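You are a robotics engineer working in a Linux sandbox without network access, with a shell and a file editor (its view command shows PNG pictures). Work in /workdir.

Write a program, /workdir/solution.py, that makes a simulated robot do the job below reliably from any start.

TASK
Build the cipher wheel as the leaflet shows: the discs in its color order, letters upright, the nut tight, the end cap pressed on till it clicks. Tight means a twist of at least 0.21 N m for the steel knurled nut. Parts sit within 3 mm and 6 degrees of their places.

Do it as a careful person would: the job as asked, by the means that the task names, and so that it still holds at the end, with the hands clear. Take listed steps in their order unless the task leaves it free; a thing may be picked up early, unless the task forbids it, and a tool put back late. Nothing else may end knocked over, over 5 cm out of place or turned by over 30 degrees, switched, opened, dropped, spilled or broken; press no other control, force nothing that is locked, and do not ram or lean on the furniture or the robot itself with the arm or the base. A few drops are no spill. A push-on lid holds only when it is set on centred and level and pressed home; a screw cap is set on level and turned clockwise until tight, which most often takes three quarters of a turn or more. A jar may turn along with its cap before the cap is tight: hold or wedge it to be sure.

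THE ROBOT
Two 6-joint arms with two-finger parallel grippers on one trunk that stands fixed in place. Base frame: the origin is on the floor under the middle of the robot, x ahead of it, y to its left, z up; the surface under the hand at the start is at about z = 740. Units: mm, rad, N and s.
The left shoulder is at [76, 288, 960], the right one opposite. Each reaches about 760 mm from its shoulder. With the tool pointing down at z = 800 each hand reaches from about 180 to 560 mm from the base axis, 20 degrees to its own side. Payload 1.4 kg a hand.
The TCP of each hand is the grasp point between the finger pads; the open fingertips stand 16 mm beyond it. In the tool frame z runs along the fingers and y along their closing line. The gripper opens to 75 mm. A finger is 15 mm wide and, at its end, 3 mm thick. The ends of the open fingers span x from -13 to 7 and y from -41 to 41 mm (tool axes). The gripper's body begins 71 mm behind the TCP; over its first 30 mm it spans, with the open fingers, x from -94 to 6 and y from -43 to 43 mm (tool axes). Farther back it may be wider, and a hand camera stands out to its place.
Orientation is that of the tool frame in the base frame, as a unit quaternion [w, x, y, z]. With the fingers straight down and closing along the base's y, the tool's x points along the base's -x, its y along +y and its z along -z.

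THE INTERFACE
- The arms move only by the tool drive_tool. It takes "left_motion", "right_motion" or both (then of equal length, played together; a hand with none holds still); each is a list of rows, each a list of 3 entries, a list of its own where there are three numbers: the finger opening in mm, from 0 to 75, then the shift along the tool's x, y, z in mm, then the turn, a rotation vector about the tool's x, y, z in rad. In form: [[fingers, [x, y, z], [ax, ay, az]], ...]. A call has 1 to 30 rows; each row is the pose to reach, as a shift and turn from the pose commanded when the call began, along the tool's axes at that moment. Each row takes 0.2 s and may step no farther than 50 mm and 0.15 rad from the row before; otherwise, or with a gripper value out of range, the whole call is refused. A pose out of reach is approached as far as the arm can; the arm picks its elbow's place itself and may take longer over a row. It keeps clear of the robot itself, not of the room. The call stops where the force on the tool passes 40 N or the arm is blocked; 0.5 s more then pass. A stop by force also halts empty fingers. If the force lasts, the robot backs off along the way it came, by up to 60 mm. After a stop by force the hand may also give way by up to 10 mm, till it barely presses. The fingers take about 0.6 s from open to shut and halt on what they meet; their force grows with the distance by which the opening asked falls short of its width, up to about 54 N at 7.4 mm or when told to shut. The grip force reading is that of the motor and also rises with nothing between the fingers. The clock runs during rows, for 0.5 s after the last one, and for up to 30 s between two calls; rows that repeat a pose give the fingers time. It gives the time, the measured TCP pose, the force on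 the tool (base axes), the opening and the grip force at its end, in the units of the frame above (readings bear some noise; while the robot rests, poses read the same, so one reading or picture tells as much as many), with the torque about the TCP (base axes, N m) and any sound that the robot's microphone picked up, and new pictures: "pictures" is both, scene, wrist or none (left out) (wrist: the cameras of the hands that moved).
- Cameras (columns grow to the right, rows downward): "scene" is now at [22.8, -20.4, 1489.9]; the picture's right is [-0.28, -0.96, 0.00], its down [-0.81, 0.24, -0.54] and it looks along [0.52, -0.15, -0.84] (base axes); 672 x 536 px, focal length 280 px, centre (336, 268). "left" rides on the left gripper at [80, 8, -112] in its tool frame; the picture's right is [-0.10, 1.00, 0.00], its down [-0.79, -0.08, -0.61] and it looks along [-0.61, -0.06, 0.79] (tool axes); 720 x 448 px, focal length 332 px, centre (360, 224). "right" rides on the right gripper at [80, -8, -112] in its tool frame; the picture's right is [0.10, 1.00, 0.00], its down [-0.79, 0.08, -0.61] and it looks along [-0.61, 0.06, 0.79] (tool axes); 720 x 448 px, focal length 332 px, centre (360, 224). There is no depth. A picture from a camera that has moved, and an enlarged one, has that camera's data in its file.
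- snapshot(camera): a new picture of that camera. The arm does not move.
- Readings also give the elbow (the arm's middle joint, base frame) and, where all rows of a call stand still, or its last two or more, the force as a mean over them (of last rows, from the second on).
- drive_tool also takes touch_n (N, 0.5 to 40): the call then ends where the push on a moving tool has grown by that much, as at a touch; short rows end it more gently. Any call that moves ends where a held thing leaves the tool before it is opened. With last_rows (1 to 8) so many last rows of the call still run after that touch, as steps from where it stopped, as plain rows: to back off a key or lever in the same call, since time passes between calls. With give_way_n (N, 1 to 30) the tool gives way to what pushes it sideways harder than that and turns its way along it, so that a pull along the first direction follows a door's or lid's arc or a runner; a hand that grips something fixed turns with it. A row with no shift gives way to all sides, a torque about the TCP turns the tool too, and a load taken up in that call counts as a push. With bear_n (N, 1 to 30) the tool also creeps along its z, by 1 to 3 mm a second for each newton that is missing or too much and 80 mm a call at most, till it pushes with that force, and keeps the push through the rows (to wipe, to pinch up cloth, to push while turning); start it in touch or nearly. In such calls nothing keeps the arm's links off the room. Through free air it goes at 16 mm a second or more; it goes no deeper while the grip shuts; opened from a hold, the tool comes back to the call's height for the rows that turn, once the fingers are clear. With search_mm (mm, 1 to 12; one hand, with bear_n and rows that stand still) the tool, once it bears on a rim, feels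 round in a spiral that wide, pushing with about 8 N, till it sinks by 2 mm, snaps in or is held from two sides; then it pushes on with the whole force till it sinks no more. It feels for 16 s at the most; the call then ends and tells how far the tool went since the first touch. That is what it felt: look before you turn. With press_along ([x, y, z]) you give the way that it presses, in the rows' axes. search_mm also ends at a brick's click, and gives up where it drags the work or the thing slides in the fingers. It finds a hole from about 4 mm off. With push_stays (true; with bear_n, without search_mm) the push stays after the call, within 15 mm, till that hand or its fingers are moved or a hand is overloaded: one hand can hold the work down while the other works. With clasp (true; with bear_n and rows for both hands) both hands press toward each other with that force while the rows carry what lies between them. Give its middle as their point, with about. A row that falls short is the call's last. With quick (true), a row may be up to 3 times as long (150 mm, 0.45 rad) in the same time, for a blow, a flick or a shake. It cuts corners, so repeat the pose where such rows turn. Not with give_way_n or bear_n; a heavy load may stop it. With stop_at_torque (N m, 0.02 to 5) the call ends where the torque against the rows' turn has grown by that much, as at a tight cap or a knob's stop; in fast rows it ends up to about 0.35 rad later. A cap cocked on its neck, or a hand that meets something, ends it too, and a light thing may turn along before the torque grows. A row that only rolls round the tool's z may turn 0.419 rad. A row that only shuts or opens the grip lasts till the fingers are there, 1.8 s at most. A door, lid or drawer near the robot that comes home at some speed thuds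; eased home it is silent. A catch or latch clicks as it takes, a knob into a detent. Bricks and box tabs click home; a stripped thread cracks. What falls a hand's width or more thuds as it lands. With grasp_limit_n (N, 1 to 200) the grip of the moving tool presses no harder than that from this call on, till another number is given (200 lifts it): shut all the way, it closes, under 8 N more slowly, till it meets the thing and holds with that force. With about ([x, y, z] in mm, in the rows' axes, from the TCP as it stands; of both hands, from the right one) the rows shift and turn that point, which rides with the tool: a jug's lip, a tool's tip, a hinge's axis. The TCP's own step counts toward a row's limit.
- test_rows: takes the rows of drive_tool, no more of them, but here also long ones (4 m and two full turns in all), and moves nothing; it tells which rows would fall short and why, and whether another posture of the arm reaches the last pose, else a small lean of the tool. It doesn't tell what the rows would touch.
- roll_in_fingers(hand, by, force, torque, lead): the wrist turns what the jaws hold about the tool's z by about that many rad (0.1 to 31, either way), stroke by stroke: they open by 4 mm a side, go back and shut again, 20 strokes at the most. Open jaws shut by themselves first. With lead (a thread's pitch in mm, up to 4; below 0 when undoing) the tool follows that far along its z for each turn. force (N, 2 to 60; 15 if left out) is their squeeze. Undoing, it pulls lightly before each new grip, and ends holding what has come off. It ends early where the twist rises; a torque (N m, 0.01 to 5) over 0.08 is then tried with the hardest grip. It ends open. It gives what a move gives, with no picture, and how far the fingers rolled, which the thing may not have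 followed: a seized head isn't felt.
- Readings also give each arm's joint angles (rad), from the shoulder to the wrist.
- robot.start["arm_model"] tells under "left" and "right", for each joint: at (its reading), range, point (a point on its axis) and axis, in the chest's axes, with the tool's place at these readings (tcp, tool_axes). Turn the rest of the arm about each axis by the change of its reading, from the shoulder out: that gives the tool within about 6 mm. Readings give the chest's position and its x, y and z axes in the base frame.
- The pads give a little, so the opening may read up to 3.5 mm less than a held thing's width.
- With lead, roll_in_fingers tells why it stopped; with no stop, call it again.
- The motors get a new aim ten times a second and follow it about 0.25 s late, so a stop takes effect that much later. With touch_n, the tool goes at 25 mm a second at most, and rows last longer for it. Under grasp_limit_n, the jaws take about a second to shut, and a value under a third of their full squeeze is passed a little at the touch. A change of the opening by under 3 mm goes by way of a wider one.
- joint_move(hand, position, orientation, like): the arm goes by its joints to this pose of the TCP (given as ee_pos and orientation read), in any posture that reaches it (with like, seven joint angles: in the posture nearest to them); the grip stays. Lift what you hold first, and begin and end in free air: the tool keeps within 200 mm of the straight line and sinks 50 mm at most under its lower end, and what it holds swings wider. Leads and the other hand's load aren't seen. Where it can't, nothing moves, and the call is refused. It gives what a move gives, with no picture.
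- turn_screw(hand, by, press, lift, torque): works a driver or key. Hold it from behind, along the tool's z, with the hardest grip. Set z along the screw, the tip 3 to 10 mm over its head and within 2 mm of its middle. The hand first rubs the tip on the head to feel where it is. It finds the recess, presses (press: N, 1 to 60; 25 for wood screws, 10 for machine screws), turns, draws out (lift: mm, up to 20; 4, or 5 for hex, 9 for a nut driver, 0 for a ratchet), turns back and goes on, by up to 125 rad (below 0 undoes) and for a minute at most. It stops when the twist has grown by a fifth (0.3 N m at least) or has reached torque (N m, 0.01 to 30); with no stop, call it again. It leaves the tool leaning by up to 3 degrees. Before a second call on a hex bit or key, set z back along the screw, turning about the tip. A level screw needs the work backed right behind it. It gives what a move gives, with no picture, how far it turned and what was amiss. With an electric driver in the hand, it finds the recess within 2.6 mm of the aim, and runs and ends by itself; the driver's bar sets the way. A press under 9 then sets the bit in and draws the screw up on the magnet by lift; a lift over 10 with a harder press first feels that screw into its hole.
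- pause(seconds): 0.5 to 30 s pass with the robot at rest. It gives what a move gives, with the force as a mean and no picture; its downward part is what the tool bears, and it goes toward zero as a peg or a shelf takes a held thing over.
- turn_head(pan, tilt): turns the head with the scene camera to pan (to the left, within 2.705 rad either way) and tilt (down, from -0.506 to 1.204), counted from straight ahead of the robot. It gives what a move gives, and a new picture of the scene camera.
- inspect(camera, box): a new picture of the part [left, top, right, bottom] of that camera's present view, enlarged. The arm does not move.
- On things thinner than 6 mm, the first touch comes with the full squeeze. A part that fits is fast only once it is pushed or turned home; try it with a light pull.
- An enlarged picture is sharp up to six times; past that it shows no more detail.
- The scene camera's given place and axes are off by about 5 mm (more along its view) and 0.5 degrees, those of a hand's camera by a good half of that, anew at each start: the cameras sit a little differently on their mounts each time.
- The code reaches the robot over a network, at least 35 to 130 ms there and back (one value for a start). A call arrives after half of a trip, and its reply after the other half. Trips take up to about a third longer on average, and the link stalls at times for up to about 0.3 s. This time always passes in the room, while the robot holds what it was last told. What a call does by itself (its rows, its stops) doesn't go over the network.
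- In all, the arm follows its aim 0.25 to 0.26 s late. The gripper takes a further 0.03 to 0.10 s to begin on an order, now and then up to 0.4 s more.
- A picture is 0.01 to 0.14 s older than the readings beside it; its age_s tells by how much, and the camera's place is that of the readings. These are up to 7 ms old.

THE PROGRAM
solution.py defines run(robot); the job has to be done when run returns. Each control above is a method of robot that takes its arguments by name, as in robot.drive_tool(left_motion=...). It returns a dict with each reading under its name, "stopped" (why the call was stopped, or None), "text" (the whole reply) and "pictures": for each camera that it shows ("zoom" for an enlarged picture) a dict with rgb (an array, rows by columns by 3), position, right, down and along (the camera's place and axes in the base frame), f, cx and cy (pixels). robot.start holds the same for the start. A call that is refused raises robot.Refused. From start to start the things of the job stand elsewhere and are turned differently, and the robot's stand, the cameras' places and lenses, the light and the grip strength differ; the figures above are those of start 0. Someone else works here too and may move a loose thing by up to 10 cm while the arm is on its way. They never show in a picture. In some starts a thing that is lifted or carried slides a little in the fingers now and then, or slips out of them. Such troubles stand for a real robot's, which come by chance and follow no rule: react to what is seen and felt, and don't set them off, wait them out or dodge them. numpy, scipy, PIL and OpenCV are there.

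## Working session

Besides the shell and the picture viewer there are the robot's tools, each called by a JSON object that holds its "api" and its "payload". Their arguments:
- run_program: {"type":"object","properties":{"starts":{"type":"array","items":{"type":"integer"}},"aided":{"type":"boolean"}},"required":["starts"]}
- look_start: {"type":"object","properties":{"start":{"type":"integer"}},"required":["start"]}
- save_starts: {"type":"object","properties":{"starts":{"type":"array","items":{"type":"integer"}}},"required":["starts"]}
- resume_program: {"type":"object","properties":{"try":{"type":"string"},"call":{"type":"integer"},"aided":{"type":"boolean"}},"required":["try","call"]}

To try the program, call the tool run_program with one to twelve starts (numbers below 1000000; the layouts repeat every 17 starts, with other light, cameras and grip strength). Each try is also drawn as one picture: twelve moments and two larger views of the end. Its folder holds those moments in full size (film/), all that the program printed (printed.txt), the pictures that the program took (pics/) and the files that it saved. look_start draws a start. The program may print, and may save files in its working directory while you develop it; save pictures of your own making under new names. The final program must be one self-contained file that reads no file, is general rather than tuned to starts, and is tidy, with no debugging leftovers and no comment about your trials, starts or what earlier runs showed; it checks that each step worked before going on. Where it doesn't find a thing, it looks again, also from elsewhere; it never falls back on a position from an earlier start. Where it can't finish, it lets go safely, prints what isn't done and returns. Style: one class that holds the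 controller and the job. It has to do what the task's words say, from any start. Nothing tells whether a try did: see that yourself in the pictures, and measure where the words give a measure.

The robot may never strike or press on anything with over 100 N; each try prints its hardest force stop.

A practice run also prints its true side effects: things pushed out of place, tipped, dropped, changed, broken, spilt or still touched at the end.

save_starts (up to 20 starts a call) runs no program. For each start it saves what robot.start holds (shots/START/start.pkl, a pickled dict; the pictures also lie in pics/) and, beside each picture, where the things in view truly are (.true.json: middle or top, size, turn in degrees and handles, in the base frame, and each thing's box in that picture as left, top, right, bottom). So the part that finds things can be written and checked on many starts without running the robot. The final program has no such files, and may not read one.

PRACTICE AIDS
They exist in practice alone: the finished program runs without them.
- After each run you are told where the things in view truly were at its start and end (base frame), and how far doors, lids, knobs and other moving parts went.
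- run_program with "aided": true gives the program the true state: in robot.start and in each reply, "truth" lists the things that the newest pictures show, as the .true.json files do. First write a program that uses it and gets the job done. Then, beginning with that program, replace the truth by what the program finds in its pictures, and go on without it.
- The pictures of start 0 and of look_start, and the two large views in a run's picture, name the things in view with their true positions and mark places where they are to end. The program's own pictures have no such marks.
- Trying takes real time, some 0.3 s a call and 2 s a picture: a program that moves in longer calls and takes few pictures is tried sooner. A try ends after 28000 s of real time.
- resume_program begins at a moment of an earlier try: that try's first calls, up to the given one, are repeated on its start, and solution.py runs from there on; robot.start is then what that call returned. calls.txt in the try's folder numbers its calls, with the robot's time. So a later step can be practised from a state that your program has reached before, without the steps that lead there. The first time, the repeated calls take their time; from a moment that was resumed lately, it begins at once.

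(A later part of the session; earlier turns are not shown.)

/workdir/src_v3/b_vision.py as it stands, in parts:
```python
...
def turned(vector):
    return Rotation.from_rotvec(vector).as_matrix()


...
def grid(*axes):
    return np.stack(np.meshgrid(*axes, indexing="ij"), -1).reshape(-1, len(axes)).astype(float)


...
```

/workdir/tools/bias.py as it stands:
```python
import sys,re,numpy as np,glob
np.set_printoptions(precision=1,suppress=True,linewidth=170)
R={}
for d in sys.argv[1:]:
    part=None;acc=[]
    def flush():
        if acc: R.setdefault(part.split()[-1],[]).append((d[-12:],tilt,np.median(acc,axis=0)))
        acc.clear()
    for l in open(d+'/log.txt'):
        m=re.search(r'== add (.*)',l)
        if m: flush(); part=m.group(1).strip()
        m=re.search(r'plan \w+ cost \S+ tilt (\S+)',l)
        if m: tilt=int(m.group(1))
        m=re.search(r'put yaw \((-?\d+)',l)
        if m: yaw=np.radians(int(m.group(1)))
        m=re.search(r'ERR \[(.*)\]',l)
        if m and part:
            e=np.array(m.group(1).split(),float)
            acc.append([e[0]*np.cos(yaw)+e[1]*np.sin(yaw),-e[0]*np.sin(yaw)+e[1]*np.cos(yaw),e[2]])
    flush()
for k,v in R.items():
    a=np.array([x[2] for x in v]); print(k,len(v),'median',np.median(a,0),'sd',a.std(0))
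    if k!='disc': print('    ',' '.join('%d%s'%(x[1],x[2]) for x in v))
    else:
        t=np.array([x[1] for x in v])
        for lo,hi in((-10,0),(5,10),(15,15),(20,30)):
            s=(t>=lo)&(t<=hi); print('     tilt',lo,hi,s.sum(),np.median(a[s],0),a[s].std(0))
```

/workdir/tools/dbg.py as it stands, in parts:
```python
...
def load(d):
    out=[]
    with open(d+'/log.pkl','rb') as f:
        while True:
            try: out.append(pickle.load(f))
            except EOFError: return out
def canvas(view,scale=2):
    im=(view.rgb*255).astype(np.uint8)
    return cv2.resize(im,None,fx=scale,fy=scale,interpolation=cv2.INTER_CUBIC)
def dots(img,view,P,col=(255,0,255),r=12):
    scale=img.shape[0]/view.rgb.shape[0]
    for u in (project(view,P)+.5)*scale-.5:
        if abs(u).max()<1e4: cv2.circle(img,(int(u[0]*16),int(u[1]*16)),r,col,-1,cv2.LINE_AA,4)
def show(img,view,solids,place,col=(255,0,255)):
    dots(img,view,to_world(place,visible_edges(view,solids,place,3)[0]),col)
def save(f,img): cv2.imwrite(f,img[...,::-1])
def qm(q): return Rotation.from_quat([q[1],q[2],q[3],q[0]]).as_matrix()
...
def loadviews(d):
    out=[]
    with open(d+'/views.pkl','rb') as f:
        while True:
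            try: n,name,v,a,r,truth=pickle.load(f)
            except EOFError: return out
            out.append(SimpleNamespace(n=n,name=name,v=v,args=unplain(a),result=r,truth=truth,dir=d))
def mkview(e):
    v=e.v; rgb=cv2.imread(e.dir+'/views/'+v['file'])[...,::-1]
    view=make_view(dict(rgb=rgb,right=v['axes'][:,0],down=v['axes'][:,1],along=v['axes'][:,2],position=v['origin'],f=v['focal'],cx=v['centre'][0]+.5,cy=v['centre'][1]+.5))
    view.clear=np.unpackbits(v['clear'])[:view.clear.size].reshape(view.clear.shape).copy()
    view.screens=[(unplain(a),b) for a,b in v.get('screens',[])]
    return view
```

```bash
cd /workdir && sed -n 431,831p src/e_job.py
```

```text
        fixed = self.clutter[self.clutter[:, 2] < TABLE + 20]
        room = cKDTree(fixed[:, :2]).query(sites[1:, :2])[0] - math.hypot(*PLATE.size)
        costs[1:] += 10 * shortfall(room, 20) + 100 * shortfall(depth_inside(self.table, sites[1:]), 90)
        best = costs.argmin()
        return frame(sites[best], axes=here.axes), [t for t in self.loose_things()[2:] if best and blocking[t.name][best]]

    # ---- handling

    def take(self, part, planner):
        """Grasps and lifts the part as the planner says, planning anew if it lies elsewhere. Returns the arm."""
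        for _ in range(4):
            plan = planner()
            if plan is None:
                return None
            arm, before = plan.arm, self.place_of(part)
            self.travel(arm, raised(plan.take, part.rise), part.opening)
            self.sight(arm, self.holder if part.slot else part, 18)
            if np.linalg.norm(self.place_of(part).origin - before.origin) < 15:
                self.grasp(arm, part, plan.take)
                return arm
        raise RuntimeError(f"the {part.name} does not stay in its place")

    def grasp_pose(self, part, planned):
        place, yaw = self.place_of(part), planned[3]
        if part is self.bridge:
            yaw += wrapped(yaw_of(place) - yaw, math.pi)
        return holding_poses(place.origin + part.tip * UP, [yaw], [planned[4]])[0]

    def grasp(self, arm, part, planned):
        above = min(max(solid.high for solid in part.solids) - part.tip + 8, part.rise)
        self.move(arm, raised(self.grasp_pose(part, planned), above))
        flat = part.tip < 10
        for force in (4, 8):
            height = self.tip_height(arm)
            touched = self.feel_down(arm, height + 8 if flat else height - part.tip, force, look=True)
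            height = self.tip_height(arm)
            if height < (6 if flat else part.tip + 6):
                break
        else:
            raise RuntimeError(f"the fingers do not get down beside the {part.name}")
        if flat and touched:
            arm.shift = arm.shift - height * UP
        self.glance(arm, self.holder if part.slot else part, 0.5 if flat and touched else 3)
        step = self.grasp_pose(part, planned) - self.pose(arm)
        self.move(arm, self.pose(arm) + step * [1, 1, 1, 1, 0, 0] + np.r_[0, 0, flat, 0, 0, 0], then=0, grasp_limit_n=200)
        if abs(self.gap(arm) - part.width) > 2.5:
            raise RuntimeError(f"the fingers have not closed on the {part.name}")
        tool, place = self.tool(arm), self.place_of(part)
        arm.grip = arm.grasp = frame(to_local(tool, place.origin) * [1, 0, 1], axes=tool.axes.T @ place.axes)
        arm.held, part.last_slot, part.last_place, part.slot, part.place = part, part.slot, place, None, None
        self.update_models()
        self.move(arm, raised(self.pose(arm), 42 if part is self.foot else 28), speed=15, look=True)
        if part is not self.foot:
            self.hand_view(arm, 1.6)
            arm.grasp = arm.grip

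    def carrying_pose(self, arm, target, yaw):
        """The tool pose near that yaw which has the held part upright at the target."""
        turn = yaw + math.pi / 2 - math.atan2(arm.grip.axes[1, 1], arm.grip.axes[1, 0])
        if is_angular(arm.held.solids):
            turn += wrapped(yaw_of(target) - turn, math.pi)
        axes = turned(turn * UP) @ arm.grip.axes.T
        return pose_of(arm, frame(target.origin - axes @ arm.grip.origin, axes=axes))

    def plan_putting(self, arm, target, rise):
        """The best yaw of the tool for lowering the held part by rise to the target; None if it is out of reach."""
        now = self.pose(arm)[3]
        yaws = [now] if arm.held is self.foot else bearing_of(arm, target.origin) + TURNS
        poses = np.array([self.carrying_pose(arm, target, yaw) for yaw in yaws])
        costs = holding_costs(arm, poses, rise, arm.held.width + 12, self.obstacles()) + 0.1 * abs(poses[:, 3] - now)
        if arm.held in self.posts:
            behind_discs = np.cos(poses[:, 3] - yaw_of(self.foot.place)) * np.sign(arm.held.x) > 0.6
            costs += 2 * behind_discs
        if costs.min() == np.inf:
            return None
        return SimpleNamespace(cost=costs.min(), yaw=poses[costs.argmin(), 3], target=target)

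    def release(self, arm, rise):
        part, arm.held = arm.held, None
        self.set_fingers(arm, part.width + (7 if part in self.posts else 16))
        self.move(arm, raised(self.pose(arm), rise), speed=25, look=True)

    def put_down(self, arm, targets):
        """Sets the held part down at the first of the targets that suits the arm."""
        part = arm.held
        plan = first_good(self.plan_putting(arm, target, 30) for target in targets)
        if plan is None:
            raise RuntimeError(f"there is no place to set the {part.name} down")
        target = plan.target
        self.travel(arm, raised(self.carrying_pose(arm, target, plan.yaw), 30), look=False)
        for force in (10, 14) if part is self.foot else (4, 8):
            self.feel_down(arm, self.held_place(arm).origin[2] - target.origin[2] + 14, force)
            if self.held_place(arm).origin[2] < target.origin[2] + 8:
                break
        if part in self.posts:
            part.slot = part.last_slot
            self.update_models()
        else:
            self.set_place(part, self.held_place(arm), part.last_place)
        self.release(arm, 62 if part is self.foot else part.rise)
        self.sight(arm, self.holder if part.slot else part, 12)

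    def put_aside(self, arm, site):
        """Sets the held part down where it is handy for the foot's site; a post goes back into its holder."""
        part = arm.held
        if part in self.posts:
            self.put_down(arm, [self.slot_place(part.last_slot)])
        else:
            self.put_down(arm, self.free_places(part, arm, site))

    def drag_out(self, part):
        """Slides a flat part away from the robot, with the shut fingers on the far side of its top."""
        spot, choices = np.array([0.6 * part.solids[0].size[-1], 0, part.solids[0].high]), []
        for arm in self.arms:
            poses = holding_poses(part.place.origin + spot, bearing_of(arm, part.place.origin) + TURNS, DRAG_TILTS)
            costs = holding_costs(arm, poses, part.rise, 0, self.obstacles(part))
            choices.append((costs.min(), arm, poses[costs.argmin()]))
        cost, arm, pose = min(choices, key=lambda choice: choice[0])
        if cost == np.inf:
            raise RuntimeError(f"the {part.name} is out of reach")
        self.travel(arm, raised(pose, part.rise), 40)
        self.sight(arm, part, 18)
        self.move(arm, raised(holding_poses(part.place.origin + spot, pose[3:4], pose[4:5])[0], 12), opening=0)
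        self.feel_down(arm, 25, 4)
        self.move(arm, self.pose(arm) + [45, 0, -5, 0, 0, 0], speed=10)
        part.place.origin[0] += 45
        self.move(arm, raised(self.pose(arm), part.rise), opening=40, look=True)
        self.sight(arm, part, 18)

    def relay(self, part, site):
        """Moves a part to a free place that is handy for the foot's site."""
        def planner():
            carrier = min(self.arms, key=lambda arm: radius_of(arm, part.place.origin))
            return first_good(self.plan_transfer(part, target, part.rise, TILTS[-1])
                              for target in self.free_places(part, carrier, site))

        arm = self.take(part, planner)
        if arm:
            self.put_aside(arm, site)
        elif part.place.origin[0] < STAND_FRONT + 130:
            self.drag_out(part)
        else:
            raise RuntimeError(f"the {part.name} is out of reach")

    def peek(self, arm, part, plan):
        """Takes the held part to the foot, but so far aside that the camera still sees the axle's tip."""
        above = raised(self.carrying_pose(arm, plan.target, plan.yaw), part.fall)
        ahead, left = turned(above[3] * UP).T[:2]
        hidden = part.solids[0].size[0] + 9 - HOVER * math.tan(above[4] + CAMERA_SLANT)
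        aside = np.outer([1, 0.5, 0], ahead) * max(hidden, 0) * (part not in self.posts)
        if part is self.bridge:
            aside = np.outer([25, -25, 0], left)
        poses = above + np.pad(aside, ((0, 0), (0, 3)))
        self.travel(arm, poses[np.minimum(reach_margin(arm, poses), 3).argmax()])
        self.sight(arm, self.foot, 14)

    def line_up(self, arm, part, yaw, offset):
        """Brings the held part, by eye, just above where it goes in, or beside that by the offset."""
        for look in range(7):
            target, here = self.seat_of(part, part.entry + 6), self.pose(arm)
            target.origin += offset
            step = self.carrying_pose(arm, target, yaw) - here
            if abs(step[3:] * [is_angular(part.solids), 1, 1]).max() < (1.5 + 0.5 * look) * DEGREE:
                step = np.r_[target.origin - self.held_place(arm).origin, 0, 0, 0]
                if -4 < step[2] < 2.5:
                    step[2] = 0
                    if look and np.linalg.norm(step) < 0.7 + 0.15 * look:
                        return
            self.move(arm, here + step, speed=20, look=True)
            self.sight(arm, self.foot, 6, lean=0.3 * DEGREE)

    def lower_in(self, arm, part):
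        """Lowers the held part by feel, and tells whether it has gone in."""
        for force in (5, 9):
            height = self.held_place(arm).origin[2] - TABLE
            self.feel_down(arm, height - part.lowest + 6 * (part.lowest == part.seat), force)
            miss = self.held_place(arm).origin - self.seat_of(part, part.lowest).origin
            if miss[2] < 4:
                return np.hypot(*miss[:2]) < 12
        return False

    def depth_error(self, arm, part):
        """With the part resting where it should have gone in, its height is known.

        What the picture gets wrong in that height, it gets wrong along the line of sight. Returns the level share of it.
        """
        view = self.sight(arm, self.foot, 6, lean=0.3 * DEGREE)
        place = self.held_place(arm).origin
        ray, error = place - view.origin, place[2] - TABLE - part.entry
        return ray * [1, 1, 0] * error / ray[2] * (abs(error) < 7)

    def press_cap(self, arm):
        for force in (14, 22, 30):
            if "snap" not in self.heard:
                self.feel_down(arm, force + 10, force)
        if "snap" not in self.heard:
            raise RuntimeError("the end cap does not click")

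    # ---- the steps

    def get_ready(self):
        """Calibrates both hands and sets the foot where they reach it."""
        self.empty_hands()
        if not self.calibrated:
            self.calibrate()
        for thing in self.loose_things():
            self.require(thing)
        site, in_the_way = self.plan_site()
        for part in in_the_way:
            self.relay(part, site)
        if np.linalg.norm(site.origin - self.foot.place.origin) > 10:
            arm = self.take(self.foot, lambda: self.plan_transfer(
                self.foot, frame(site.origin, axes=self.foot.place.axes), 62, TILTS[-1]))
            if arm is None:
                raise RuntimeError("the foot is out of reach")
            self.put_down(arm, [frame(site.origin, axes=self.foot.last_place.axes)])

    def fetch(self, part):
        """Returns the arm that holds the part, ready to take it to the foot."""
        for arm in self.arms:
            if arm.held is part and self.plan_putting(arm, self.seat_of(part, part.lowest), part.fall):
                return arm
        self.empty_hands()
        self.require(self.holder if part.slot else part)
        if part in self.posts and not any(post in self.built for post in self.posts):
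            self.order_posts()
        arm = self.take(part, lambda: self.plan_assembly(part))
        if arm is None and not part.slot:
            self.relay(part, self.foot.place)
            arm = self.take(part, lambda: self.plan_assembly(part))
        if arm is None:
            raise RuntimeError(f"no hand reaches both the {part.name} and the foot")
        return arm

    def add(self, part):
        lost = part.last_place and not (part.place or part.slot or any(arm.held for arm in self.arms))
        if lost and self.confirm_seated(part):
            return
        arm, self.heard = self.fetch(part), ""
        plan = self.plan_putting(arm, self.seat_of(part, part.lowest), part.fall)
        if plan is None:
            raise RuntimeError(f"the {arm.name} hand does not reach the foot with the {part.name}")
        self.peek(arm, part, plan)
        error = np.zeros(3)
        for offset in OFFSETS:
            self.line_up(arm, part, plan.yaw, error + offset)
            if self.lower_in(arm, part):
                break
            error = self.depth_error(arm, part)
            self.move(arm, raised(self.pose(arm), TABLE + part.entry + 8 - self.held_place(arm).origin[2]), speed=15)
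        else:
            raise RuntimeError(f"the {part.name} does not go on")
        if part is self.cap:
            self.press_cap(arm)
        self.release(arm, max(40, part.fall - 6))
        if not self.confirm_seated(part, arm):
            raise RuntimeError(f"the {part.name} is not seen in its place")

    def order_posts(self):
        """The first post is the nearer one in the holder and goes into the farther hole."""
        arm = min(self.arms, key=lambda arm: radius_of(arm, self.holder.place.origin))
        first, second = self.posts
        if first.slot and second.slot:
            if radius_of(arm, self.place_of(first).origin) > radius_of(arm, self.place_of(second).origin):
                first.slot, second.slot = second.slot, first.slot
        if radius_of(arm, self.seat_of(first, 0).origin) < radius_of(arm, self.seat_of(second, 0).origin):
            first.x, second.x = second.x, first.x

    def stroke_poses(self, yaws, tilts):
        return holding_poses(self.foot.place.origin + (NUT_SEAT + 5) * UP, yaws, tilts, PAD * UP)

    def plan_strokes(self):
        """The arm, tilt and range of yaws that turn the nut fastest."""
        best = SimpleNamespace(time=np.inf)
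        obstacles = self.obstacles(self.foot)
        for arm in self.arms:
            yaws = bearing_of(arm, self.foot.place.origin) + spread(100, 5) * DEGREE
            for tilt in STROKE_TILTS:
                poses = self.stroke_poses(yaws, [tilt])
                runs, count = ndimage.label((reach_margin(arm, poses) > 5) & (clearance(poses, obstacles, 44) > 8))
                for run in range(1, count + 1):
                    span = yaws[runs == run]
                    time = 3.5 / (np.ptp(span) + 1e-3) + (2.8 if tilt else 1.0) + tilt + 0.1 * arm.parked
                    if time < best.time and np.ptp(span) > 0.5:
                        best = SimpleNamespace(time=time, arm=arm, tilt=tilt, first=span[-1], last=span[0])
        if best.time == np.inf:
            raise RuntimeError("no hand can turn the nut")
        return best

    def turn_about_axle(self, plan, angle, opening, **options):
        axis = self.tool(plan.arm).axes.T @ UP if plan.tilt else -UP
        angles = np.linspace(0, angle, math.ceil(abs(angle) / (0.14 if plan.tilt else 0.4)) + 1)
        rows = [(opening, np.zeros(3), axis * turn) for turn in angles]
        return self.drive(plan.arm, rows, about=(PAD * UP).tolist(), **options)

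    def open_round_nut(self, plan, yaw):
        """Opens the fingers, turns them back to the yaw and centres them on the nut."""
        self.turn_about_axle(plan, yaw - self.pose(plan.arm)[3], 44, look=True)
        self.sight(plan.arm, self.foot, 6)
        self.move(plan.arm, self.stroke_poses([yaw], [plan.tilt])[0])

    def tighten(self):
        """Runs the nut down in strokes with a light grip, then twists it tight with a hard one."""
        plan = self.plan_strokes()
        arm = plan.arm
        poses = self.stroke_poses(np.linspace(plan.last, plan.first, 9), STROKE_TILTS)
        entry = poses[holding_costs(arm, poses, 30, 44, self.obstacles(self.foot)).argmin()]
        self.travel(arm, raised(entry, 30), 50)
        self.sight(arm, self.foot, 14)
        self.move(arm, self.stroke_poses([entry[3]], [entry[4]])[0], speed=15)
        self.move(arm, self.stroke_poses([entry[3]], [plan.tilt])[0], speed=25)
        for _ in range(round(9 * 2 * math.pi / (plan.first - plan.last))):
            self.open_round_nut(plan, plan.first)
            stopped = self.turn_about_axle(plan, plan.last - plan.first, 0, grasp_limit_n=12, stop_at_torque=0.12)
            descent = NUT_LEAD * (plan.first - self.pose(arm)[3]) / (2 * math.pi)
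            self.nut_height = max(NUT_SEAT, self.nut_height - descent)
            self.update_models()
            if (stopped or self.nut_height == NUT_SEAT) and self.twist_tight(plan):
                break
        else:
            raise RuntimeError("the nut does not get tight")
        self.set_fingers(arm, 44)
        self.move(arm, self.stroke_poses([self.pose(arm)[3]], [entry[4]])[0], speed=25)
        self.move(arm, raised(self.pose(arm), 30), speed=25, look=True)
        view = self.sight(arm, self.foot, 8)
        shown = max(np.arange(NUT_SEAT, THREAD_TOP + 1), key=lambda z: showing(view, moved([NUT], z), self.foot.place))
        if min(shown, self.nut_height) > NUT_SEAT + 2.5:
            raise RuntimeError("the nut sticks above the bridge")
        self.nut_height = NUT_SEAT
        self.update_models()

    def twist_tight(self, plan):
        """Twists the nut in small steps, leaning on it so that the foot stays put. Tells whether it is tight."""
        arm, twists = plan.arm, []
        self.open_round_nut(plan, min(plan.first, plan.last + 2.2))
        self.set_fingers(arm, 0, grasp_limit_n=200)
        self.move(arm, raised(self.pose(arm), -10), speed=10)
        while self.pose(arm)[3] > plan.last + 0.05 and len(twists) < 30:
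            axis = self.tool(arm).axes.T @ UP
            self.drive(arm, [(0, np.zeros(3), -0.08 * axis)] * 3, about=(PAD * UP).tolist())
            twists.append(self.state[arm.name + "_moment"][2])
            if len(twists) >= 3 and np.median(twists[-3:]) > NUT_TWIST + WRIST_FRICTION + 0.08:
                tight = True
                break
        else:
            tight = False
        self.move(arm, raised(self.pose(arm), 10), speed=10)
        return tight

    def back_off(self):
        """Opens the empty hands a little and lifts the hands clear of what they were working on."""
        for arm in self.arms:
            if arm.held is self.foot:
                self.put_down(arm, [self.foot.last_place])
            elif not arm.parked:
                if not arm.held:
                    self.set_fingers(arm, min(75, max(arm.opening, self.gap(arm) + 8)))
                self.move(arm, raised(self.pose(arm), 25), speed=15)

    def empty_hands(self):
        for arm in self.arms:
            if arm.held:
                self.put_aside(arm, self.foot.place)

    def withdraw(self):
        self.empty_hands()
        for arm in self.arms:
            self.park(arm)

    def attempt(self, title, action, tries):
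        """Tries the action, with a fresh look at the table after each setback, and tells whether it is done."""
        for _ in range(tries):
            try:
                if not self.surveyed:
                    if self.table is not None:
                        self.back_off()
                    self.survey()
                    if not (self.foot.place or self.calibrated):
                        raise RuntimeError("the foot is not to be seen")
                    self.require(self.foot)
                    self.surveyed = True
                action()
                return True
            except (RuntimeError, self.robot.Refused) as trouble:
                print(f"Trying to {title}: {trouble}.")
                self.surveyed = False
        return False

    def build(self):
        steps = [("set the foot within reach", self.get_ready)]
        steps += [(f"put on the {part.name}", partial(self.add, part))
                  for part in (*self.discs, *self.posts, self.bridge, self.nut)]
        steps += [("tighten the nut", self.tighten), ("press on the end cap", partial(self.add, self.cap))]
        while steps and self.attempt(*steps[0], TRIES):
            steps.pop(0)
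        self.attempt("take the hands away", self.withdraw, 2)
        print("Not done: " + "; ".join(title for title, _ in steps) + "." if steps else "The cipher wheel is built.")


def run(robot):
    CipherWheelBuilder(robot).build()
```

```bash
cd /workdir && cat src/z_dev.py; cat tools/ed.py tools/sec.sh tools/loc.py tools/dbg.py; ls runs | tail -12
```

```text
# ================================================================ development logging
import pickle, time, traceback, copy, os
np.set_printoptions(precision=1, suppress=True, linewidth=200)
DEV = SimpleNamespace(n=0, t=0.0, truth=[], b=None, pics={}, cpu=time.process_time())
def log(*a):
    with open('log.txt', 'a') as f: print('%3d %5.1f' % (DEV.n, DEV.t), *a, file=f)
def dump(name, obj):
    with open(name, 'ab') as f: pickle.dump(obj, f)
class Proxy:
    def __init__(s, robot): s.r = robot; s.start = robot.start; s.Refused = robot.Refused; s.keep('start', {}, robot.start)
    def keep(s, name, kw, r):
        DEV.t = r.get('t', DEV.t)
        if r.get('truth'): DEV.truth = r['truth']
        dump('log.pkl', (DEV.n, name, {k: v for k, v in r.items() if k != 'pictures'}, kw))
        if name == 'drive_tool':
            h = 'left' if 'left_motion' in kw else 'right'
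            extra = [l for l in r['text'].split('\n') if not l.startswith(('t:', 'left_', 'right_', 'chest', 'head pan', 'stops so far', 'stopped', 'truth')) and 'joints allow' not in l]
            st = r['stopped']
            if st and 'changed by as much' in st: st = 'TOUCH ' + st[11:17]
            opts = {k: v for k, v in kw.items() if k in ('touch_n', 'search_mm', 'stop_at_torque')}
            log('     drive', h[0], len(kw[h + '_motion']), opts or '', np.array(r[h + '_ee_pos']), 'gap', r[h + '_finger_gap'], 'F', r[h + '_force'], 'M', r[h + '_moment'], st or '', [e[:200] for e in extra] or '')
    def __getattr__(s, name):
        def call(**kw):
            r = getattr(s.r, name)(**kw); DEV.n += 1; s.keep(name, kw, r); return r
        return call
def pack(view):
    key = hash(view.rgb[::16, ::16].tobytes())
    if key not in DEV.pics:
        DEV.pics[key] = 'v%03d_%d.png' % (DEV.n, len(DEV.pics)); os.makedirs('views', exist_ok=True)
        cv2.imwrite('views/' + DEV.pics[key], np.uint8(view.rgb[..., ::-1] * 255 + .5), [cv2.IMWRITE_PNG_COMPRESSION, 1])
    return dict(file=DEV.pics[key], origin=view.origin.copy(), axes=view.axes.copy(), focal=view.focal, centre=view.centre, clear=np.packbits(view.clear), screens=[[plain(list(a)), b] for a, b in view.screens])
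def plain(x):
    if isinstance(x, Solid): return ('Solid', tuple(x))
    if isinstance(x, list): return [plain(v) for v in x]
    return copy.deepcopy(x)
def spy(name, describe):
    inner = globals()[name]
    def outer(view, *a):
        t = time.process_time(); r = inner(view, *a)
        dump('views.pkl', (DEV.n, name, pack(view), [plain(v) for v in a if not isinstance(v, np.ndarray) or v.size < 50], plain(r), DEV.truth))
        log('   ', name, describe(r, *a), '%.1fs' % (time.process_time() - t))
        return r
    globals()[name] = outer
def deg(v): return np.degrees(v)
spy('locate', lambda r, s, g, *a: '%s m %.2f q %.2f d %s yaw %.1f lean %s' % (s[0].colour, r.match, r.quality, r.origin - g.origin, deg(wrapped(yaw_of(r) - yaw_of(g))), deg(r.axes[:2, 2])))
spy('fit_held', lambda r, t, s, g, d: '%s m %.2f q %.2f d %s rot %s' % ('SLID' if r.slid else '', r.match, r.quality, (r.origin - g.origin) @ t.axes, deg(Rotation.from_matrix(r.axes @ g.axes.T).as_rotvec() @ t.axes)))
spy('fit_held_post', lambda r, t, s, g, d: '%s q %.2f d %s rot %s' % ('SLID' if r.slid else '', r.quality, (r.origin - g.origin) @ t.axes, deg(Rotation.from_matrix(r.axes @ g.axes.T).as_rotvec() @ t.axes)))
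spy('fit_fingertips', lambda r, t, g: 'q %.2f %s' % (r.quality, to_local(t, r.origin)))
spy('showing', lambda r, *a: '%.2f' % r)
spy('search_table', lambda r, s, *a: s[0].colour + ' ' + ' '.join('%.2f@%d,%d' % (p.match, *p.origin[:2]) for p in sorted(r, key=lambda p: -p.match)[:2]))
def true_of(name, near):
    key = {'nut': 'knurled', 'first post': 'brass post', 'second post': 'brass post'}.get(name, name.replace(' disc', ' cipher'))
    c = [t for t in DEV.truth if key in t['name']]
    return min(c, key=lambda t: np.linalg.norm(np.subtract(t['centre'], near))) if c else None
def trace(name, after=None):
    inner = getattr(CipherWheelBuilder, name)
    def outer(self, *a, **k):
        names = [getattr(v, 'name') for v in a if hasattr(v, 'name')]
        if not after: log('==' if name in ('add', 'tighten', 'get_ready', 'survey', 'relay', 'back_off') else ' -', name, *names)
        try: r = inner(self, *a, **k)
        except RuntimeError as e:
            if not getattr(e, 'told', 0): log('!!', name, e); e.told = 1
            raise
        if after: after(self, r, *a, **k)
        return r
    setattr(CipherWheelBuilder, name, outer)
def after_sight(self, r, arm, thing, *a, **k):
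    if arm.held and thing is self.foot:
        est = self.held_place(arm).origin - self.seat_of(arm.held, 0).origin
        h, f = true_of(arm.held.name, self.held_place(arm).origin + 50 * UP), true_of('foot', 0)
        if h and f:
            y = f['yaw'] * DEGREE; y = yaw_of(self.foot.place) + wrapped(y - yaw_of(self.foot.place), math.pi)
            tr = np.subtract(h['centre'], f['centre']) - arm.held.x * np.array([math.cos(y), math.sin(y), 0]); tr[2] = h['foot_top_z'][0] - TABLE
            mid = to_world(self.held_place(arm), max(s.high for s in arm.held.solids) / 2 * UP) - self.seat_of(arm.held, 0).origin; mid[2] = est[2]
            log('    OVER est', est, 'true', tr, 'tilt', h['tilt'], 'ERR', mid - tr)
        else: log('    OVER est', est)
def after_plan(self, r, *a):
    log('    plan', r and '%s cost %.1f tilt %.0f take yaw %.0f' % (r.arm.name, r.cost, deg(r.take[4]), deg(r.take[3])))
for name in ('add', 'tighten', 'get_ready', 'survey', 'relay', 'back_off', 'calibrate', 'grasp', 'put_down', 'line_up', 'lower_in', 'release', 'twist_tight', 'press_cap', 'confirm_seated', 'look_at', 'drag_out', 'peek'): trace(name)
trace('plan_putting', lambda s, r, *a: log('    put yaw', r and (round(deg(r.yaw)), round(float(r.cost), 1)))); trace('sight', after_sight); trace('plan_transfer', after_plan)
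trace('depth_error', lambda s, r, *a: log('    depth error', r))
trace('plan_site', lambda s, r: log('    site', r[0].origin, 'from', s.foot.place.origin, [t.name for t in r[1]]))
trace('plan_strokes', lambda s, r: log('    strokes', r.arm.name, deg([r.tilt, r.first, r.last])))
trace('measure_errors', lambda s, r, arm: log('    lean', deg(Rotation.from_matrix(r[0]).as_rotvec()), 'shift', r[1]))
def run(robot):
    try:
        b = CipherWheelBuilder(Proxy(robot))
        if BUILT:
            b.built = [*b.discs, *b.posts, b.bridge, b.nut][:BUILT]
            for p in b.posts:
                if p in b.built: p.slot = None
            b.update_models()
            inner = b.add; b.add = lambda part: None if part in b.built else inner(part)
            b.plan_site = lambda: (b.foot.place, [])
        HOOK(b)
        b.build()
    except Exception:
        log(traceback.format_exc()); print(traceback.format_exc()[-600:])
    log('END cpu %.0f' % (time.process_time() - DEV.cpu))
def HOOK(b):
    inner = b.add
    def add(part):
        if part is b.discs[0] and radius_of(b.arms[0], b.discs[2].place.origin) < 165: b.drag_out(b.discs[2])
        inner(part)
    b.add = add
A,B,C,D,E,Z=['/workdir/src/'+f for f in ('a_head.py','b_vision.py','c_find.py','d_plan.py','e_job.py','z_dev.py')]
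def sub(f,a,b):
    s=open(f).read(); assert s.count(a)==1,(f,s.count(a),a); open(f,'w').write(s.replace(a,b))
def between(f,a,b,new):
    s=open(f).read(); i=s.index(a); j=s.index(b,i+1); open(f,'w').write(s[:i]+new+s[j:])
#!/bin/bash
# sec.sh run from-pattern to-pattern
awk -v a="$2" -v b="$3" '$0~a{on=1} on&&$0~b{exit} on' /workdir/runs/$1/log.txt | grep -v search_table | sed -e 's/  */ /g' | cut -c1-${4:-170}
exec(open('/workdir/tools/dbg.py').read())
# loc.py run n n ...  : whole pictures with locate results drawn
ns=list(map(int,sys.argv[2:]))
ev=loadviews('runs/'+sys.argv[1])
ims=[]
for n in ns:
    es=[e for e in ev if e.n==n and e.name in('locate','fit_held','fit_held_post')]
    if not es: continue
    view=mkview(es[-1]); im=canvas(view,1)
    for e in es:
        v=mkview(e)
        if e.name=='locate': show(im,v,e.args[0],e.result)
        else: show(im,v,e.args[1],e.result,(0,255,255))
    cv2.putText(im,str(n),(5,20),0,.7,(255,255,0),2)
    ims.append(im)
if len(ims)%2: ims.append(ims[0]*0)
save('view/p1.png',np.vstack([np.hstack(ims[i:i+2]) for i in range(0,len(ims),2)]))
import sys,pickle,glob,json,time,numpy as np,cv2,math
np.set_printoptions(precision=2,suppress=True,linewidth=170)
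for f in sorted(glob.glob('/workdir/src/[a-y]_*.py')): exec(compile(open(f).read(),f,'exec'))
def load(d):
    out=[]
    with open(d+'/log.pkl','rb') as f:
        while True:
            try: out.append(pickle.load(f))
            except EOFError: return out
def canvas(view,scale=2):
    im=(view.rgb*255).astype(np.uint8)
    return cv2.resize(im,None,fx=scale,fy=scale,interpolation=cv2.INTER_CUBIC)
def dots(img,view,P,col=(255,0,255),r=12):
    scale=img.shape[0]/view.rgb.shape[0]
    for u in (project(view,P)+.5)*scale-.5:
        if abs(u).max()<1e4: cv2.circle(img,(int(u[0]*16),int(u[1]*16)),r,col,-1,cv2.LINE_AA,4)
def show(img,view,solids,place,col=(255,0,255)):
    dots(img,view,to_world(place,visible_edges(view,solids,place,3)[0]),col)
def save(f,img): cv2.imwrite(f,img[...,::-1])
def qm(q): return Rotation.from_quat([q[1],q[2],q[3],q[0]]).as_matrix()
def unplain(x):
    if isinstance(x,tuple) and len(x)==2 and x[0]=='Solid': return Solid(*x[1])
    if isinstance(x,list): return [unplain(v) for v in x]
    return x
def loadviews(d):
    out=[]
    with open(d+'/views.pkl','rb') as f:
        while True:
            try: n,name,v,a,r,truth=pickle.load(f)
            except EOFError: return out
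            out.append(SimpleNamespace(n=n,name=name,v=v,args=unplain(a),result=r,truth=truth,dir=d))
def mkview(e):
    v=e.v; rgb=cv2.imread(e.dir+'/views/'+v['file'])[...,::-1]
    view=make_view(dict(rgb=rgb,right=v['axes'][:,0],down=v['axes'][:,1],along=v['axes'][:,2],position=v['origin'],f=v['focal'],cx=v['centre'][0]+.5,cy=v['centre'][1]+.5))
    view.clear=np.unpackbits(v['clear'])[:view.clear.size].reshape(view.clear.shape).copy()
    view.screens=[(unplain(a),b) for a,b in v.get('screens',[])]
    return view
021_start46
021_start47
021_start48
021_start52
022_start39
022_start41
022_start46
022_start48
022_start49
022_start50
022_start51
022_start54
```

```bash
cd /workdir && tools/sec.sh 022_start50 'add first post' 'add bridge' 200 | head -60; python3 tools/bias.py runs/022_*; python3 tools/loc.py 022_start46 84
```

```text
115 311.7 == add first post
115 311.7 plan right cost 5.5 tilt 25 take yaw -3
116 316.8 drive l 18 [162.8 431.3 953. ] gap 63.4 F [-0.8, -1.9, -0.3] M [-0.02, -0.01, 0.01] 
117 317.6 drive l 1 [156.1 440.5 950.3] gap 63.4 F [0.6, 0.1, -0.2] M [-0.02, 0.0, -0.01] 
118 324.7 drive r 18 [ 475.4 -228.4 1008.4] gap 30.3 F [2.3, 0.4, 1.9] M [0.04, 0.04, -0.02] 
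119 326.3 drive r 5 [ 474.5 -224.8 893.7] gap 30.3 F [-1.1, -0.1, -0.2] M [0.02, 0.0, -0.03] 
119 326.3 locate grey m 0.52 q 0.59 d [ 3.1 -0.1 -3.9] yaw -0.4 lean [-0.3 0.2] 0.5s
119 326.3 - grasp right first post
120 327.8 drive r 2 [ 477.7 -224.8 876.7] gap 30.3 F [-0.4, 0.1, 1.0] M [-0.01, 0.05, 0.01] 
121 330.0 drive r 8 {'touch_n': 4} [ 477.1 -224.6 839.8] gap 30.3 F [0.2, 0.2, 0.3] M [0.0, -0.01, 0.01] 
121 330.0 locate grey m 0.54 q 0.63 d [-0.1 -0.2 -0.3] yaw -0.3 lean [-0.3 0.3] 0.4s
122 331.6 drive r 2 [ 477.5 -225.1 842.7] gap 13.1 F [2.2, 0.4, 0.3] M [0.01, 0.02, -0.04] 
123 333.0 drive r 4 [ 476.1 -225.1 870.1] gap 13.1 F [-1.1, -0.7, -2.1] M [-0.04, -0.02, -0.03] 
123 333.0 fit_held_post q 0.49 d [-0.1 -0.9 -0.6] rot [ 0.4 -0.1 -0.2] 0.2s
123 333.0 put yaw (80, 6.6)
123 333.0 - peek right first post
124 347.7 drive r 19 [473.7 45.2 879.4] gap 13.1 F [0.6, 1.0, 3.0] M [-0.13, 0.0, 0.06] 
124 347.7 fit_held_post q 0.38 d [ 0.7 1.1 -0.2] rot [-0.6 0.5 0.3] 0.2s
124 347.7 locate green m 0.35 q 0.67 d [-2.6 -0.3 3.4] yaw -1.7 lean [ 0.9 -0.2] 0.4s
124 347.7 OVER est [14.9 12.3 40.9] true [ 6.7 -23.5 97. ] tilt 72 ERR [ 5.5 33.8 -56.1]
124 347.7 - line_up right first post
125 349.7 drive r 4 [470.4 34.2 862.6] gap 13.0 F [3.6, 1.1, 4.2] M [-0.22, 0.02, 0.12] 
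125 349.7 fit_held_post q 0.23 d [-0.3 0.8 -0.7] rot [-0.3 0.1 0.2] 0.2s
125 349.7 locate green m 0.37 q 0.67 d [-2.6 2.2 0.1] yaw 0.7 lean [0. 0.] 0.3s
125 349.7 OVER est [13.9 -5.3 24.4] true [ 5.7 -38.5 97. ] tilt 84 ERR [ 5.9 33.7 -72.6]
126 351.5 drive r 3 [468.5 34.9 861.3] gap 13.0 F [6.8, -0.8, 4.4] M [-0.22, -0.01, 0.18] 
126 351.5 fit_held_post q 0.23 d [-0.3 0.8 -0.8] rot [-0.3 0.1 0.1] 0.2s
126 351.5 locate green m 0.37 q 0.63 d [-2. 0.5 0.3] yaw 0.4 lean [0.1 0.1] 0.3s
126 351.5 OVER est [13.8 -6. 22.9] true [ 5.7 -38.5 97. ] tilt 85 ERR [ 6. 33.4 -74.1]
127 353.2 drive r 3 [458.1 38.1 862.5] gap 13.1 F [7.5, -0.6, 5.1] M [-0.29, -0.01, 0.21] 
127 353.2 fit_held_post q 0.26 d [-0.7 0.3 -0.8] rot [-0.1 -0.1 0.1] 0.2s
127 353.2 locate green m 0.12 q 0.32 d [-1.9 -4. 1.4] yaw -0.3 lean [-0.2 0. ] 0.3s
127 353.2 locate green m 0.04 q 0.13 d [-0. -0.5 0. ] yaw 0.2 lean [0.1 0. ] 0.3s
127 353.2 locate green m 0.05 q 0.15 d [ 2.1 1.9 -0.5] yaw 1.4 lean [-0. -0.] 0.3s
127 353.2 !! sight the foot is not where it was seen
127 353.2 == back_off
128 355.9 drive r 3 [448.7 38.3 882.4] gap 13.0 F [2.3, -1.8, -0.3] M [0.01, -0.07, 0.1] 
128 355.9 == survey
129 384.0 drive r 18 [ 227.9 -282. 1032.8] gap 13.0 F [0.4, -0.1, -1.5] M [-0.02, -0.06, -0.03] ['right hand out of reach, approached as far as the arm can: row 17 (row 17: joint 4 at its end (1 is at
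129 384.0 !! survey the right arm does not get where it is sent
129 384.0 == back_off
130 384.8 drive r 3 [ 227.7 -282.2 1033.1] gap 13.0 F [0.5, 0.3, -1.8] M [-0.05, -0.02, 0.01] ['right hand out of reach, approached as far as the arm can: row 1 (row 1: joint 4 at its end (1 is at the
130 384.8 == survey
131 390.6 drive r 10 [ 155.9 -439.6 949.3] gap 13.0 F [1.3, -0.8, -1.2] M [-0.03, -0.02, -0.05] 
134 391.7 == add first post
134 391.7 put yaw (80, 7.0)
134 391.7 put yaw (80, 7.0)
134 391.7 - peek right first post
135 426.2 drive r 18 [245.1 110.9 988.1] gap 13.0 F [0.5, 0.1, -1.1] M [-0.01, -0.02, 0.04] 
136 428.8 drive r 10 [455.1 40.6 874.7] gap 13.0 F [-5.5, -2.3, 0.8] M [-0.02, 0.02, -0.05] 
136 428.8 fit_held_post q 0.15 d [-0.2 0.1 -0.8] rot [-0.1 0.1 0. ] 0.1s
136 428.8 locate green m 0.22 q 0.59 d [ 2.9 -1.4 1. ] yaw -0.7 lean [-0.5 -0.4] 0.4s
136 428.8 locate green m 0.05 q 0.11 d [-2.9 -1.5 -1.2] yaw 0.4 lean [-1.2 -0.4] 0.3s
136 428.8 !! sight the foot is not where it was seen
136 428.8 == back_off
137 431.1 drive r 3 [457. 40.7 897.8] gap 13.0 F [-1.9, 0.7, -1.9] M [0.04, 0.0, -0.05] 
137 431.1 == survey
138 459.1 drive r 18 [ 239.2 -278. 1020.1] gap 13.0 F [0.4, 0.3, -1.2] M [-0.06, -0.05, -0.06] 
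139 461.3 drive r 8 [ 161.4 -441.6 950.2] gap 13.0 F [0.3, 0.1, -0.3] M [-0.03, 0.03, 0.0] 
142 462.4 == add first post
disc 52 median [-0.4 -0.3 -0.2] sd [0.9 0.3 0.6]
     tilt -10 0 2 [2.4 0.1 0.4] [0.4 0.3 0.9]
     tilt 5 10 18 [-0.1 -0.3  0.1] [0.7 0.2 0.5]
     tilt 15 15 11 [-0.5 -0.2 -0.2] [0.8 0.3 0.4]
     tilt 20 30 21 [-0.5 -0.3 -0.4] [0.7 0.3 0.5]
post 14 median [ 1.  -0.1 -0.7] sd [11.7  0.7 25.6]
     15[-0.1 -0.3 -0.1] 10[-0.4 -0.3  0.6] 25[ 0.5  0.1 -0.5] 25[-1.1  0.1  0.1] 20[ 1.9 -0.8 -1.1] 25[ 2.   0.  -0.8] 0[ 0.5 -0.1  0.6] 0[ 0.5 -0.6 -0.6] 25[ 34.2   0.  -72.6] 25[ 34.3   2.3 -74.6] 5[ 0.9 -0.1 -0.8] 5[ 1.1 -0.2 -1.3] 15[ 1.3  0.  -1.4] 15[ 6.  -0.7 -0.5]
bridge 6 median [ 0.4 -0.3 -0.5] sd [0.4 0.4 1.1]
     10[ 0.  -0.5 -1.7] 20[ 0.4 -0.5 -0.1] 20[ 0.6 -0.4 -0.8] -5[0.9 0.1 0.6] 0[-0.3  0.5  1.2] 5[ 0.3 -0.2 -1.5]
nut 6 median [ 1.5 -0.4 -0.7] sd [0.7 0.4 0.9]
     5[ 1.6 -0.8  0.3] 20[1.4 0.1 0.2] 20[ 2.6 -0.4 -1.2] 10[ 0.9  0.2 -0.1] -10[ 0.1 -0.9 -1.6] 10[ 1.7 -0.3 -1.9]
cap 6 median [ 1.2 -0.3 -0.3] sd [0.4 0.5 0.9]
     5[1.5 0.2 0.1] 15[ 1.1 -0.1  0.2] 0[ 1.3 -0.6 -2.6] 15[ 0.6  0.4 -0.1] 10[ 0.2 -0.5 -0.5] 5[ 1.2 -1.1 -0.9]
```

View /workdir/view/p1.png

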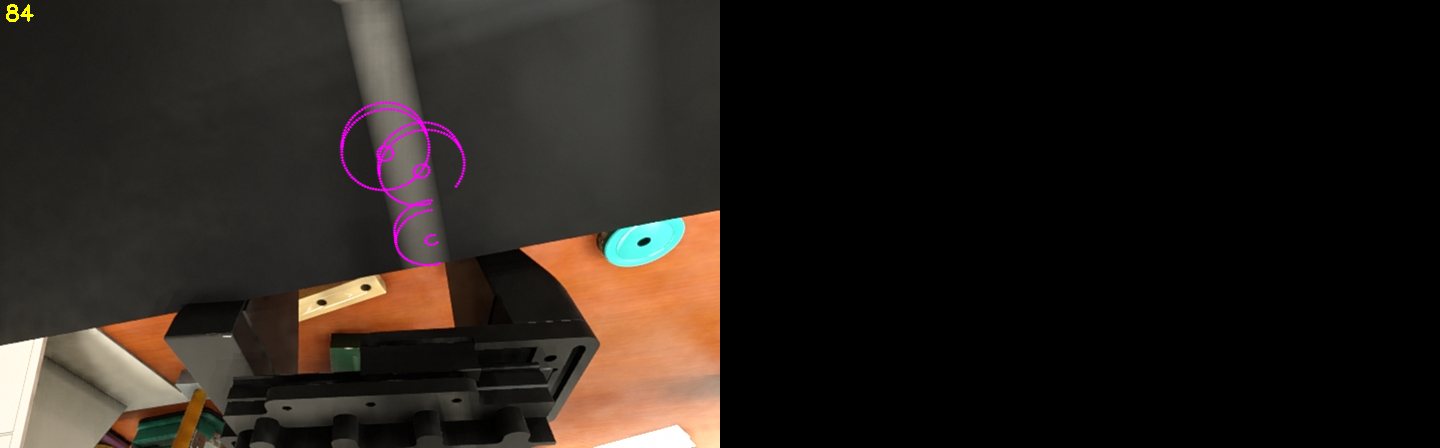

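```bash
cd /workdir && cat > /tmp/r50.py <<'EOF'
exec(open('/workdir/tools/dbg.py').read())
L=load('runs/022_start50')
for n,name,r,kw in L:
    if n in (123,124):
        print(n,r['right_ee_pos'],r['right_orientation'])
        if n==123: p0=np.array(r['right_ee_pos']); R0=qm(r['right_orientation'])
        if n==124:
            for o,s,t in kw['right_motion']:
                R=R0@turned(t); print(p0+R0@s, np.degrees(Rotation.from_matrix(R*[-1,1,-1]).as_euler('ZXY')))
        for t in r.get('truth',[]):
            if 'post' in t['name'] or 'foot' in t['name']: print('   ',t['name'],t['centre'],t['yaw'],t['tilt'])
EOF
python3 /tmp/r50.py; grep -n "site\|lean" runs/022_start50/log.txt | grep -v locate | head
```

```text
123 [476.1, -225.1, 870.1] [0.21, 0.04, 0.977, -0.008]
    green iron foot [458.0, 3.0, 810.0] -99.0 0
    brass post [477.0, -179.0, 799.0] 96.0 0
    brass post [480.0, -226.0, 826.0] 96.0 1
    post holder [479.0, -202.0, 748.0] -84.0 0
124 [473.7, 45.2, 879.4] [0.194, -0.626, 0.741, 0.147]
[ 482.42 -219.11  886.11] [ -2.43   0.1  -24.28]
[ 495.07 -207.12  918.14] [  2.04   0.18 -24.33]
[ 507.72 -195.13  950.17] [  6.52   0.25 -24.39]
[ 520.37 -183.15  982.2 ] [ 11.     0.32 -24.44]
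[ 525.43 -178.35  995.01] [ 12.8    0.35 -24.46]
[ 522.39 -168.99  995.23] [ 15.9    0.38 -24.49]
[ 516.3  -150.26  995.68] [ 22.1    0.43 -24.54]
[ 510.21 -131.53  996.12] [ 28.3    0.49 -24.6 ]
[ 504.12 -112.8   996.56] [ 34.51   0.53 -24.66]
[498.03 -94.07 997.  ] [ 40.71   0.58 -24.72]
[491.94 -75.34 997.44] [ 46.91   0.62 -24.78]
[485.86 -56.61 997.89] [ 53.12   0.66 -24.84]
[483.42 -49.12 998.06] [ 55.6    0.67 -24.86]
[480.79 -38.02 981.69] [ 58.61   0.7  -24.89]
[475.52 -15.82 948.93] [ 64.65   0.74 -24.96]
[470.25   6.38 916.18] [ 70.68   0.78 -25.02]
[464.98  28.58 883.42] [ 76.71   0.82 -25.08]
[462.87  37.46 870.32] [ 79.12   0.83 -25.11]
[462.87  37.46 870.32] [ 79.12   0.83 -25.11]
    green iron foot [458.0, 3.0, 810.0] -99.0 0
    brass post [477.0, -179.0, 799.0] 96.0 0
    brass post [471.0, 19.0, 861.0] 176.0 72
    post holder [479.0, -202.0, 748.0] -84.0 0
36:  8  27.2     lean [ 0.6 -0.8  2.4] shift [-5.4 -1.2 -0.7]
43: 11  39.9     lean [-0.2  0.5  1.2] shift [-2.9 -2.1 -0.7]
71: 16  49.9     site [454.1   1.8 740. ] from [454.1   1.8 740. ] []
```

```bash
cd /workdir && grep -n -B9 -A8 '!!' runs/022_start49/log.txt | grep -v search_table | sed -e 's/  */ /g' | cut -c1-230 | tail -42; cat > /tmp/st.py <<'EOF'
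exec(open('/workdir/tools/dbg.py').read())
ev=loadviews('runs/022_start46')
ims=[]
es=[e for e in ev if e.name=='locate' and e.args[0][0].colour in('red','white')]
print([(e.n,e.args[0][0].colour) for e in es])
pick=[e for e in es if e.args[0][0].colour=='red'][2:3]+[e for e in es if e.n==84][:1]+[e for e in ev if e.name=='search_table'][:1]
pick+=[e for e in es if e.args[0][0].colour=='red'][3:4]
for e in pick:
    v=mkview(e); im=canvas(v,1)
    dots(im,v,grid([166],np.arange(-500,500,3),[856]),(0,255,0))
    if e.name=='locate': show(im,v,e.args[0],e.result); print(e.n,v.origin,e.result.origin,e.result.match)
    ims.append(cv2.resize(im,(720,448)))
save('view/p1.png',np.vstack([np.hstack(ims[i:i+2]) for i in range(0,len(ims),2)]))
EOF
python3 /tmp/st.py
```

```text
76- 17 78.0 drive r 18 [ 175.9 -413. 974.3] gap 74.9 F [0.3, 0.9, 0.4] M [0.04, 0.01, -0.01] 
77- 18 78.9 drive r 2 [ 156.1 -438.3 946.9] gap 74.9 F [1.3, 0.1, 1.6] M [0.01, -0.01, 0.02] 
78- 19 90.7 drive l 18 [286.7 -47. 902.1] gap 66.2 F [-0.4, 0.8, 0.7] M [0.01, 0.01, -0.02] 
79- 20 92.6 drive l 7 [ 256.4 -225.6 805.7] gap 66.2 F [-0.9, 1.3, -0.3] M [-0.03, -0.05, -0.02] 
80- 20 92.6 locate blue m 0.47 q 0.40 d [ -7.9 -11.2 3.4] yaw -0.0 lean [-0.2 -0.2] 0.3s
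81- 20 92.6 - grasp left blue disc
82- 21 94.0 drive l 2 [ 247.3 -237.9 783.4] gap 66.2 F [-1.0, 2.6, -0.2] M [-0.02, 0.01, -0.02] 
83- 22 95.4 drive l 6 {'touch_n': 4} [ 246.9 -238.8 773.5] gap 66.2 F [0.8, 0.3, 0.9] M [-0.03, 0.03, -0.01] TOUCH row 4 
84- 23 96.6 drive l 4 {'touch_n': 8} [ 247. -238.7 773.2] gap 66.2 F [0.7, 0.8, 1.9] M [0.03, 0.1, -0.03] TOUCH row 3 
85: 23 96.6 !! grasp the fingers do not get down beside the blue disc
86- 23 96.6 == back_off
87- 24 97.6 drive l 1 [ 248.8 -238.8 773.6] gap 73.6 F [0.7, -0.8, 2.7] M [0.11, 0.12, 0.02] 
88- 25 98.8 drive l 3 [ 246.8 -236.9 794. ] gap 73.7 F [0.5, -0.9, -1.6] M [0.04, 0.06, 0.01] 
89- 25 98.8 == survey
90- 26 110.2 drive l 18 [ 261.2 261.5 1033.6] gap 73.7 F [0.4, 0.1, 0.5] M [-0.01, 0.01, 0.0] 
91- 27 112.2 drive l 7 [156.9 440.1 952.6] gap 73.7 F [0.3, -1.1, -1.0] M [0.0, 0.03, -0.05] 
--
748-262 722.5 drive r 2 [422.2 -28.2 877.7] gap 43.0 F [-6.4, -2.6, 33.4] M [0.52, -0.29, 0.02] 
749-263 727.6 drive r 5 {'stop_at_torque': 0.12} [428.7 -16.9 874.8] gap 5.9 F [0.6, 0.0, 31.3] M [0.0, -0.27, 0.03] 
750-263 727.6 - twist_tight
751-264 729.3 drive r 5 [422.5 -28.9 878.2] gap 43.6 F [-5.9, -2.3, 35.0] M [0.57, -0.3, 0.0] 
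752-264 729.3 locate green m 0.31 q 0.67 d [-0.2 -0.1 -3.7] yaw 0.3 lean [0. 0.2] 0.7s
754-264 729.3 locate green m 0.31 q 0.67 d [-0.1 -0.1 -3.7] yaw -0.0 lean [0. 0.2] 0.6s
755-264 729.3 locate green m 0.14 q 0.37 d [ 5. -5. -3.6] yaw 0.3 lean [0.1 0.1] 0.6s
756-265 732.6 drive r 2 [424.2 -29.6 887.9] gap 42.6 F [-2.0, 1.3, 14.4] M [0.26, -0.05, 0.05] stopped in row 2 (right hand): the force on the tool passed its limit at 45 N (the readings are from after the stop); the commanded pos
757:265 732.6 !! twist_tight the right arm was stopped on its way (stopped in row 2 (right hand): the force on the tool passed its limit at 45 N (the readings are from after the stop); the commanded pose is now the measured one)
758-265 732.6 == back_off
759-266 733.6 drive r 1 [422. -31.8 887.9] gap 50.7 F [-1.8, 0.3, 16.7] M [0.31, -0.11, 0.06] 
760-267 735.0 drive r 3 [424.7 -29.8 901.4] gap 51.0 F [-1.7, -1.8, -0.5] M [-0.02, -0.02, 0.04] 
761-267 735.0 == survey
762-268 744.4 drive r 18 [ 258. -154.4 1026.5] gap 51.0 F [0.9, 0.6, 0.7] M [-0.02, 0.0, 0.01] 
763-269 748.0 drive r 15 [ 155.2 -439.2 950.5] gap 51.0 F [-0.2, 0.7, -0.2] M [0.06, 0.01, 0.01] 
[(17, 'red'), (21, 'red'), (21, 'red'), (50, 'red'), (60, 'red'), (70, 'red'), (72, 'red'), (84, 'white'), (84, 'white'), (84, 'white'), (96, 'white'), (96, 'white'), (96, 'white'), (109, 'white'), (109, 'white'), (109, 'white'), (120, 'white'), (120, 'white'), (120, 'white'), (132, 'white'), (132, 'white'), (132, 'white')]
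21 [202.1  303.24 936.01] [224.65 294.24 743.83] 0.8634060025215149
84 [108.57  99.22 919.16] [190.99  90.19 739.93] 0.029368353486061097
50 [150.56 296.97 925.18] [231.21 293.24 732.87] 0.5766250039529967
```

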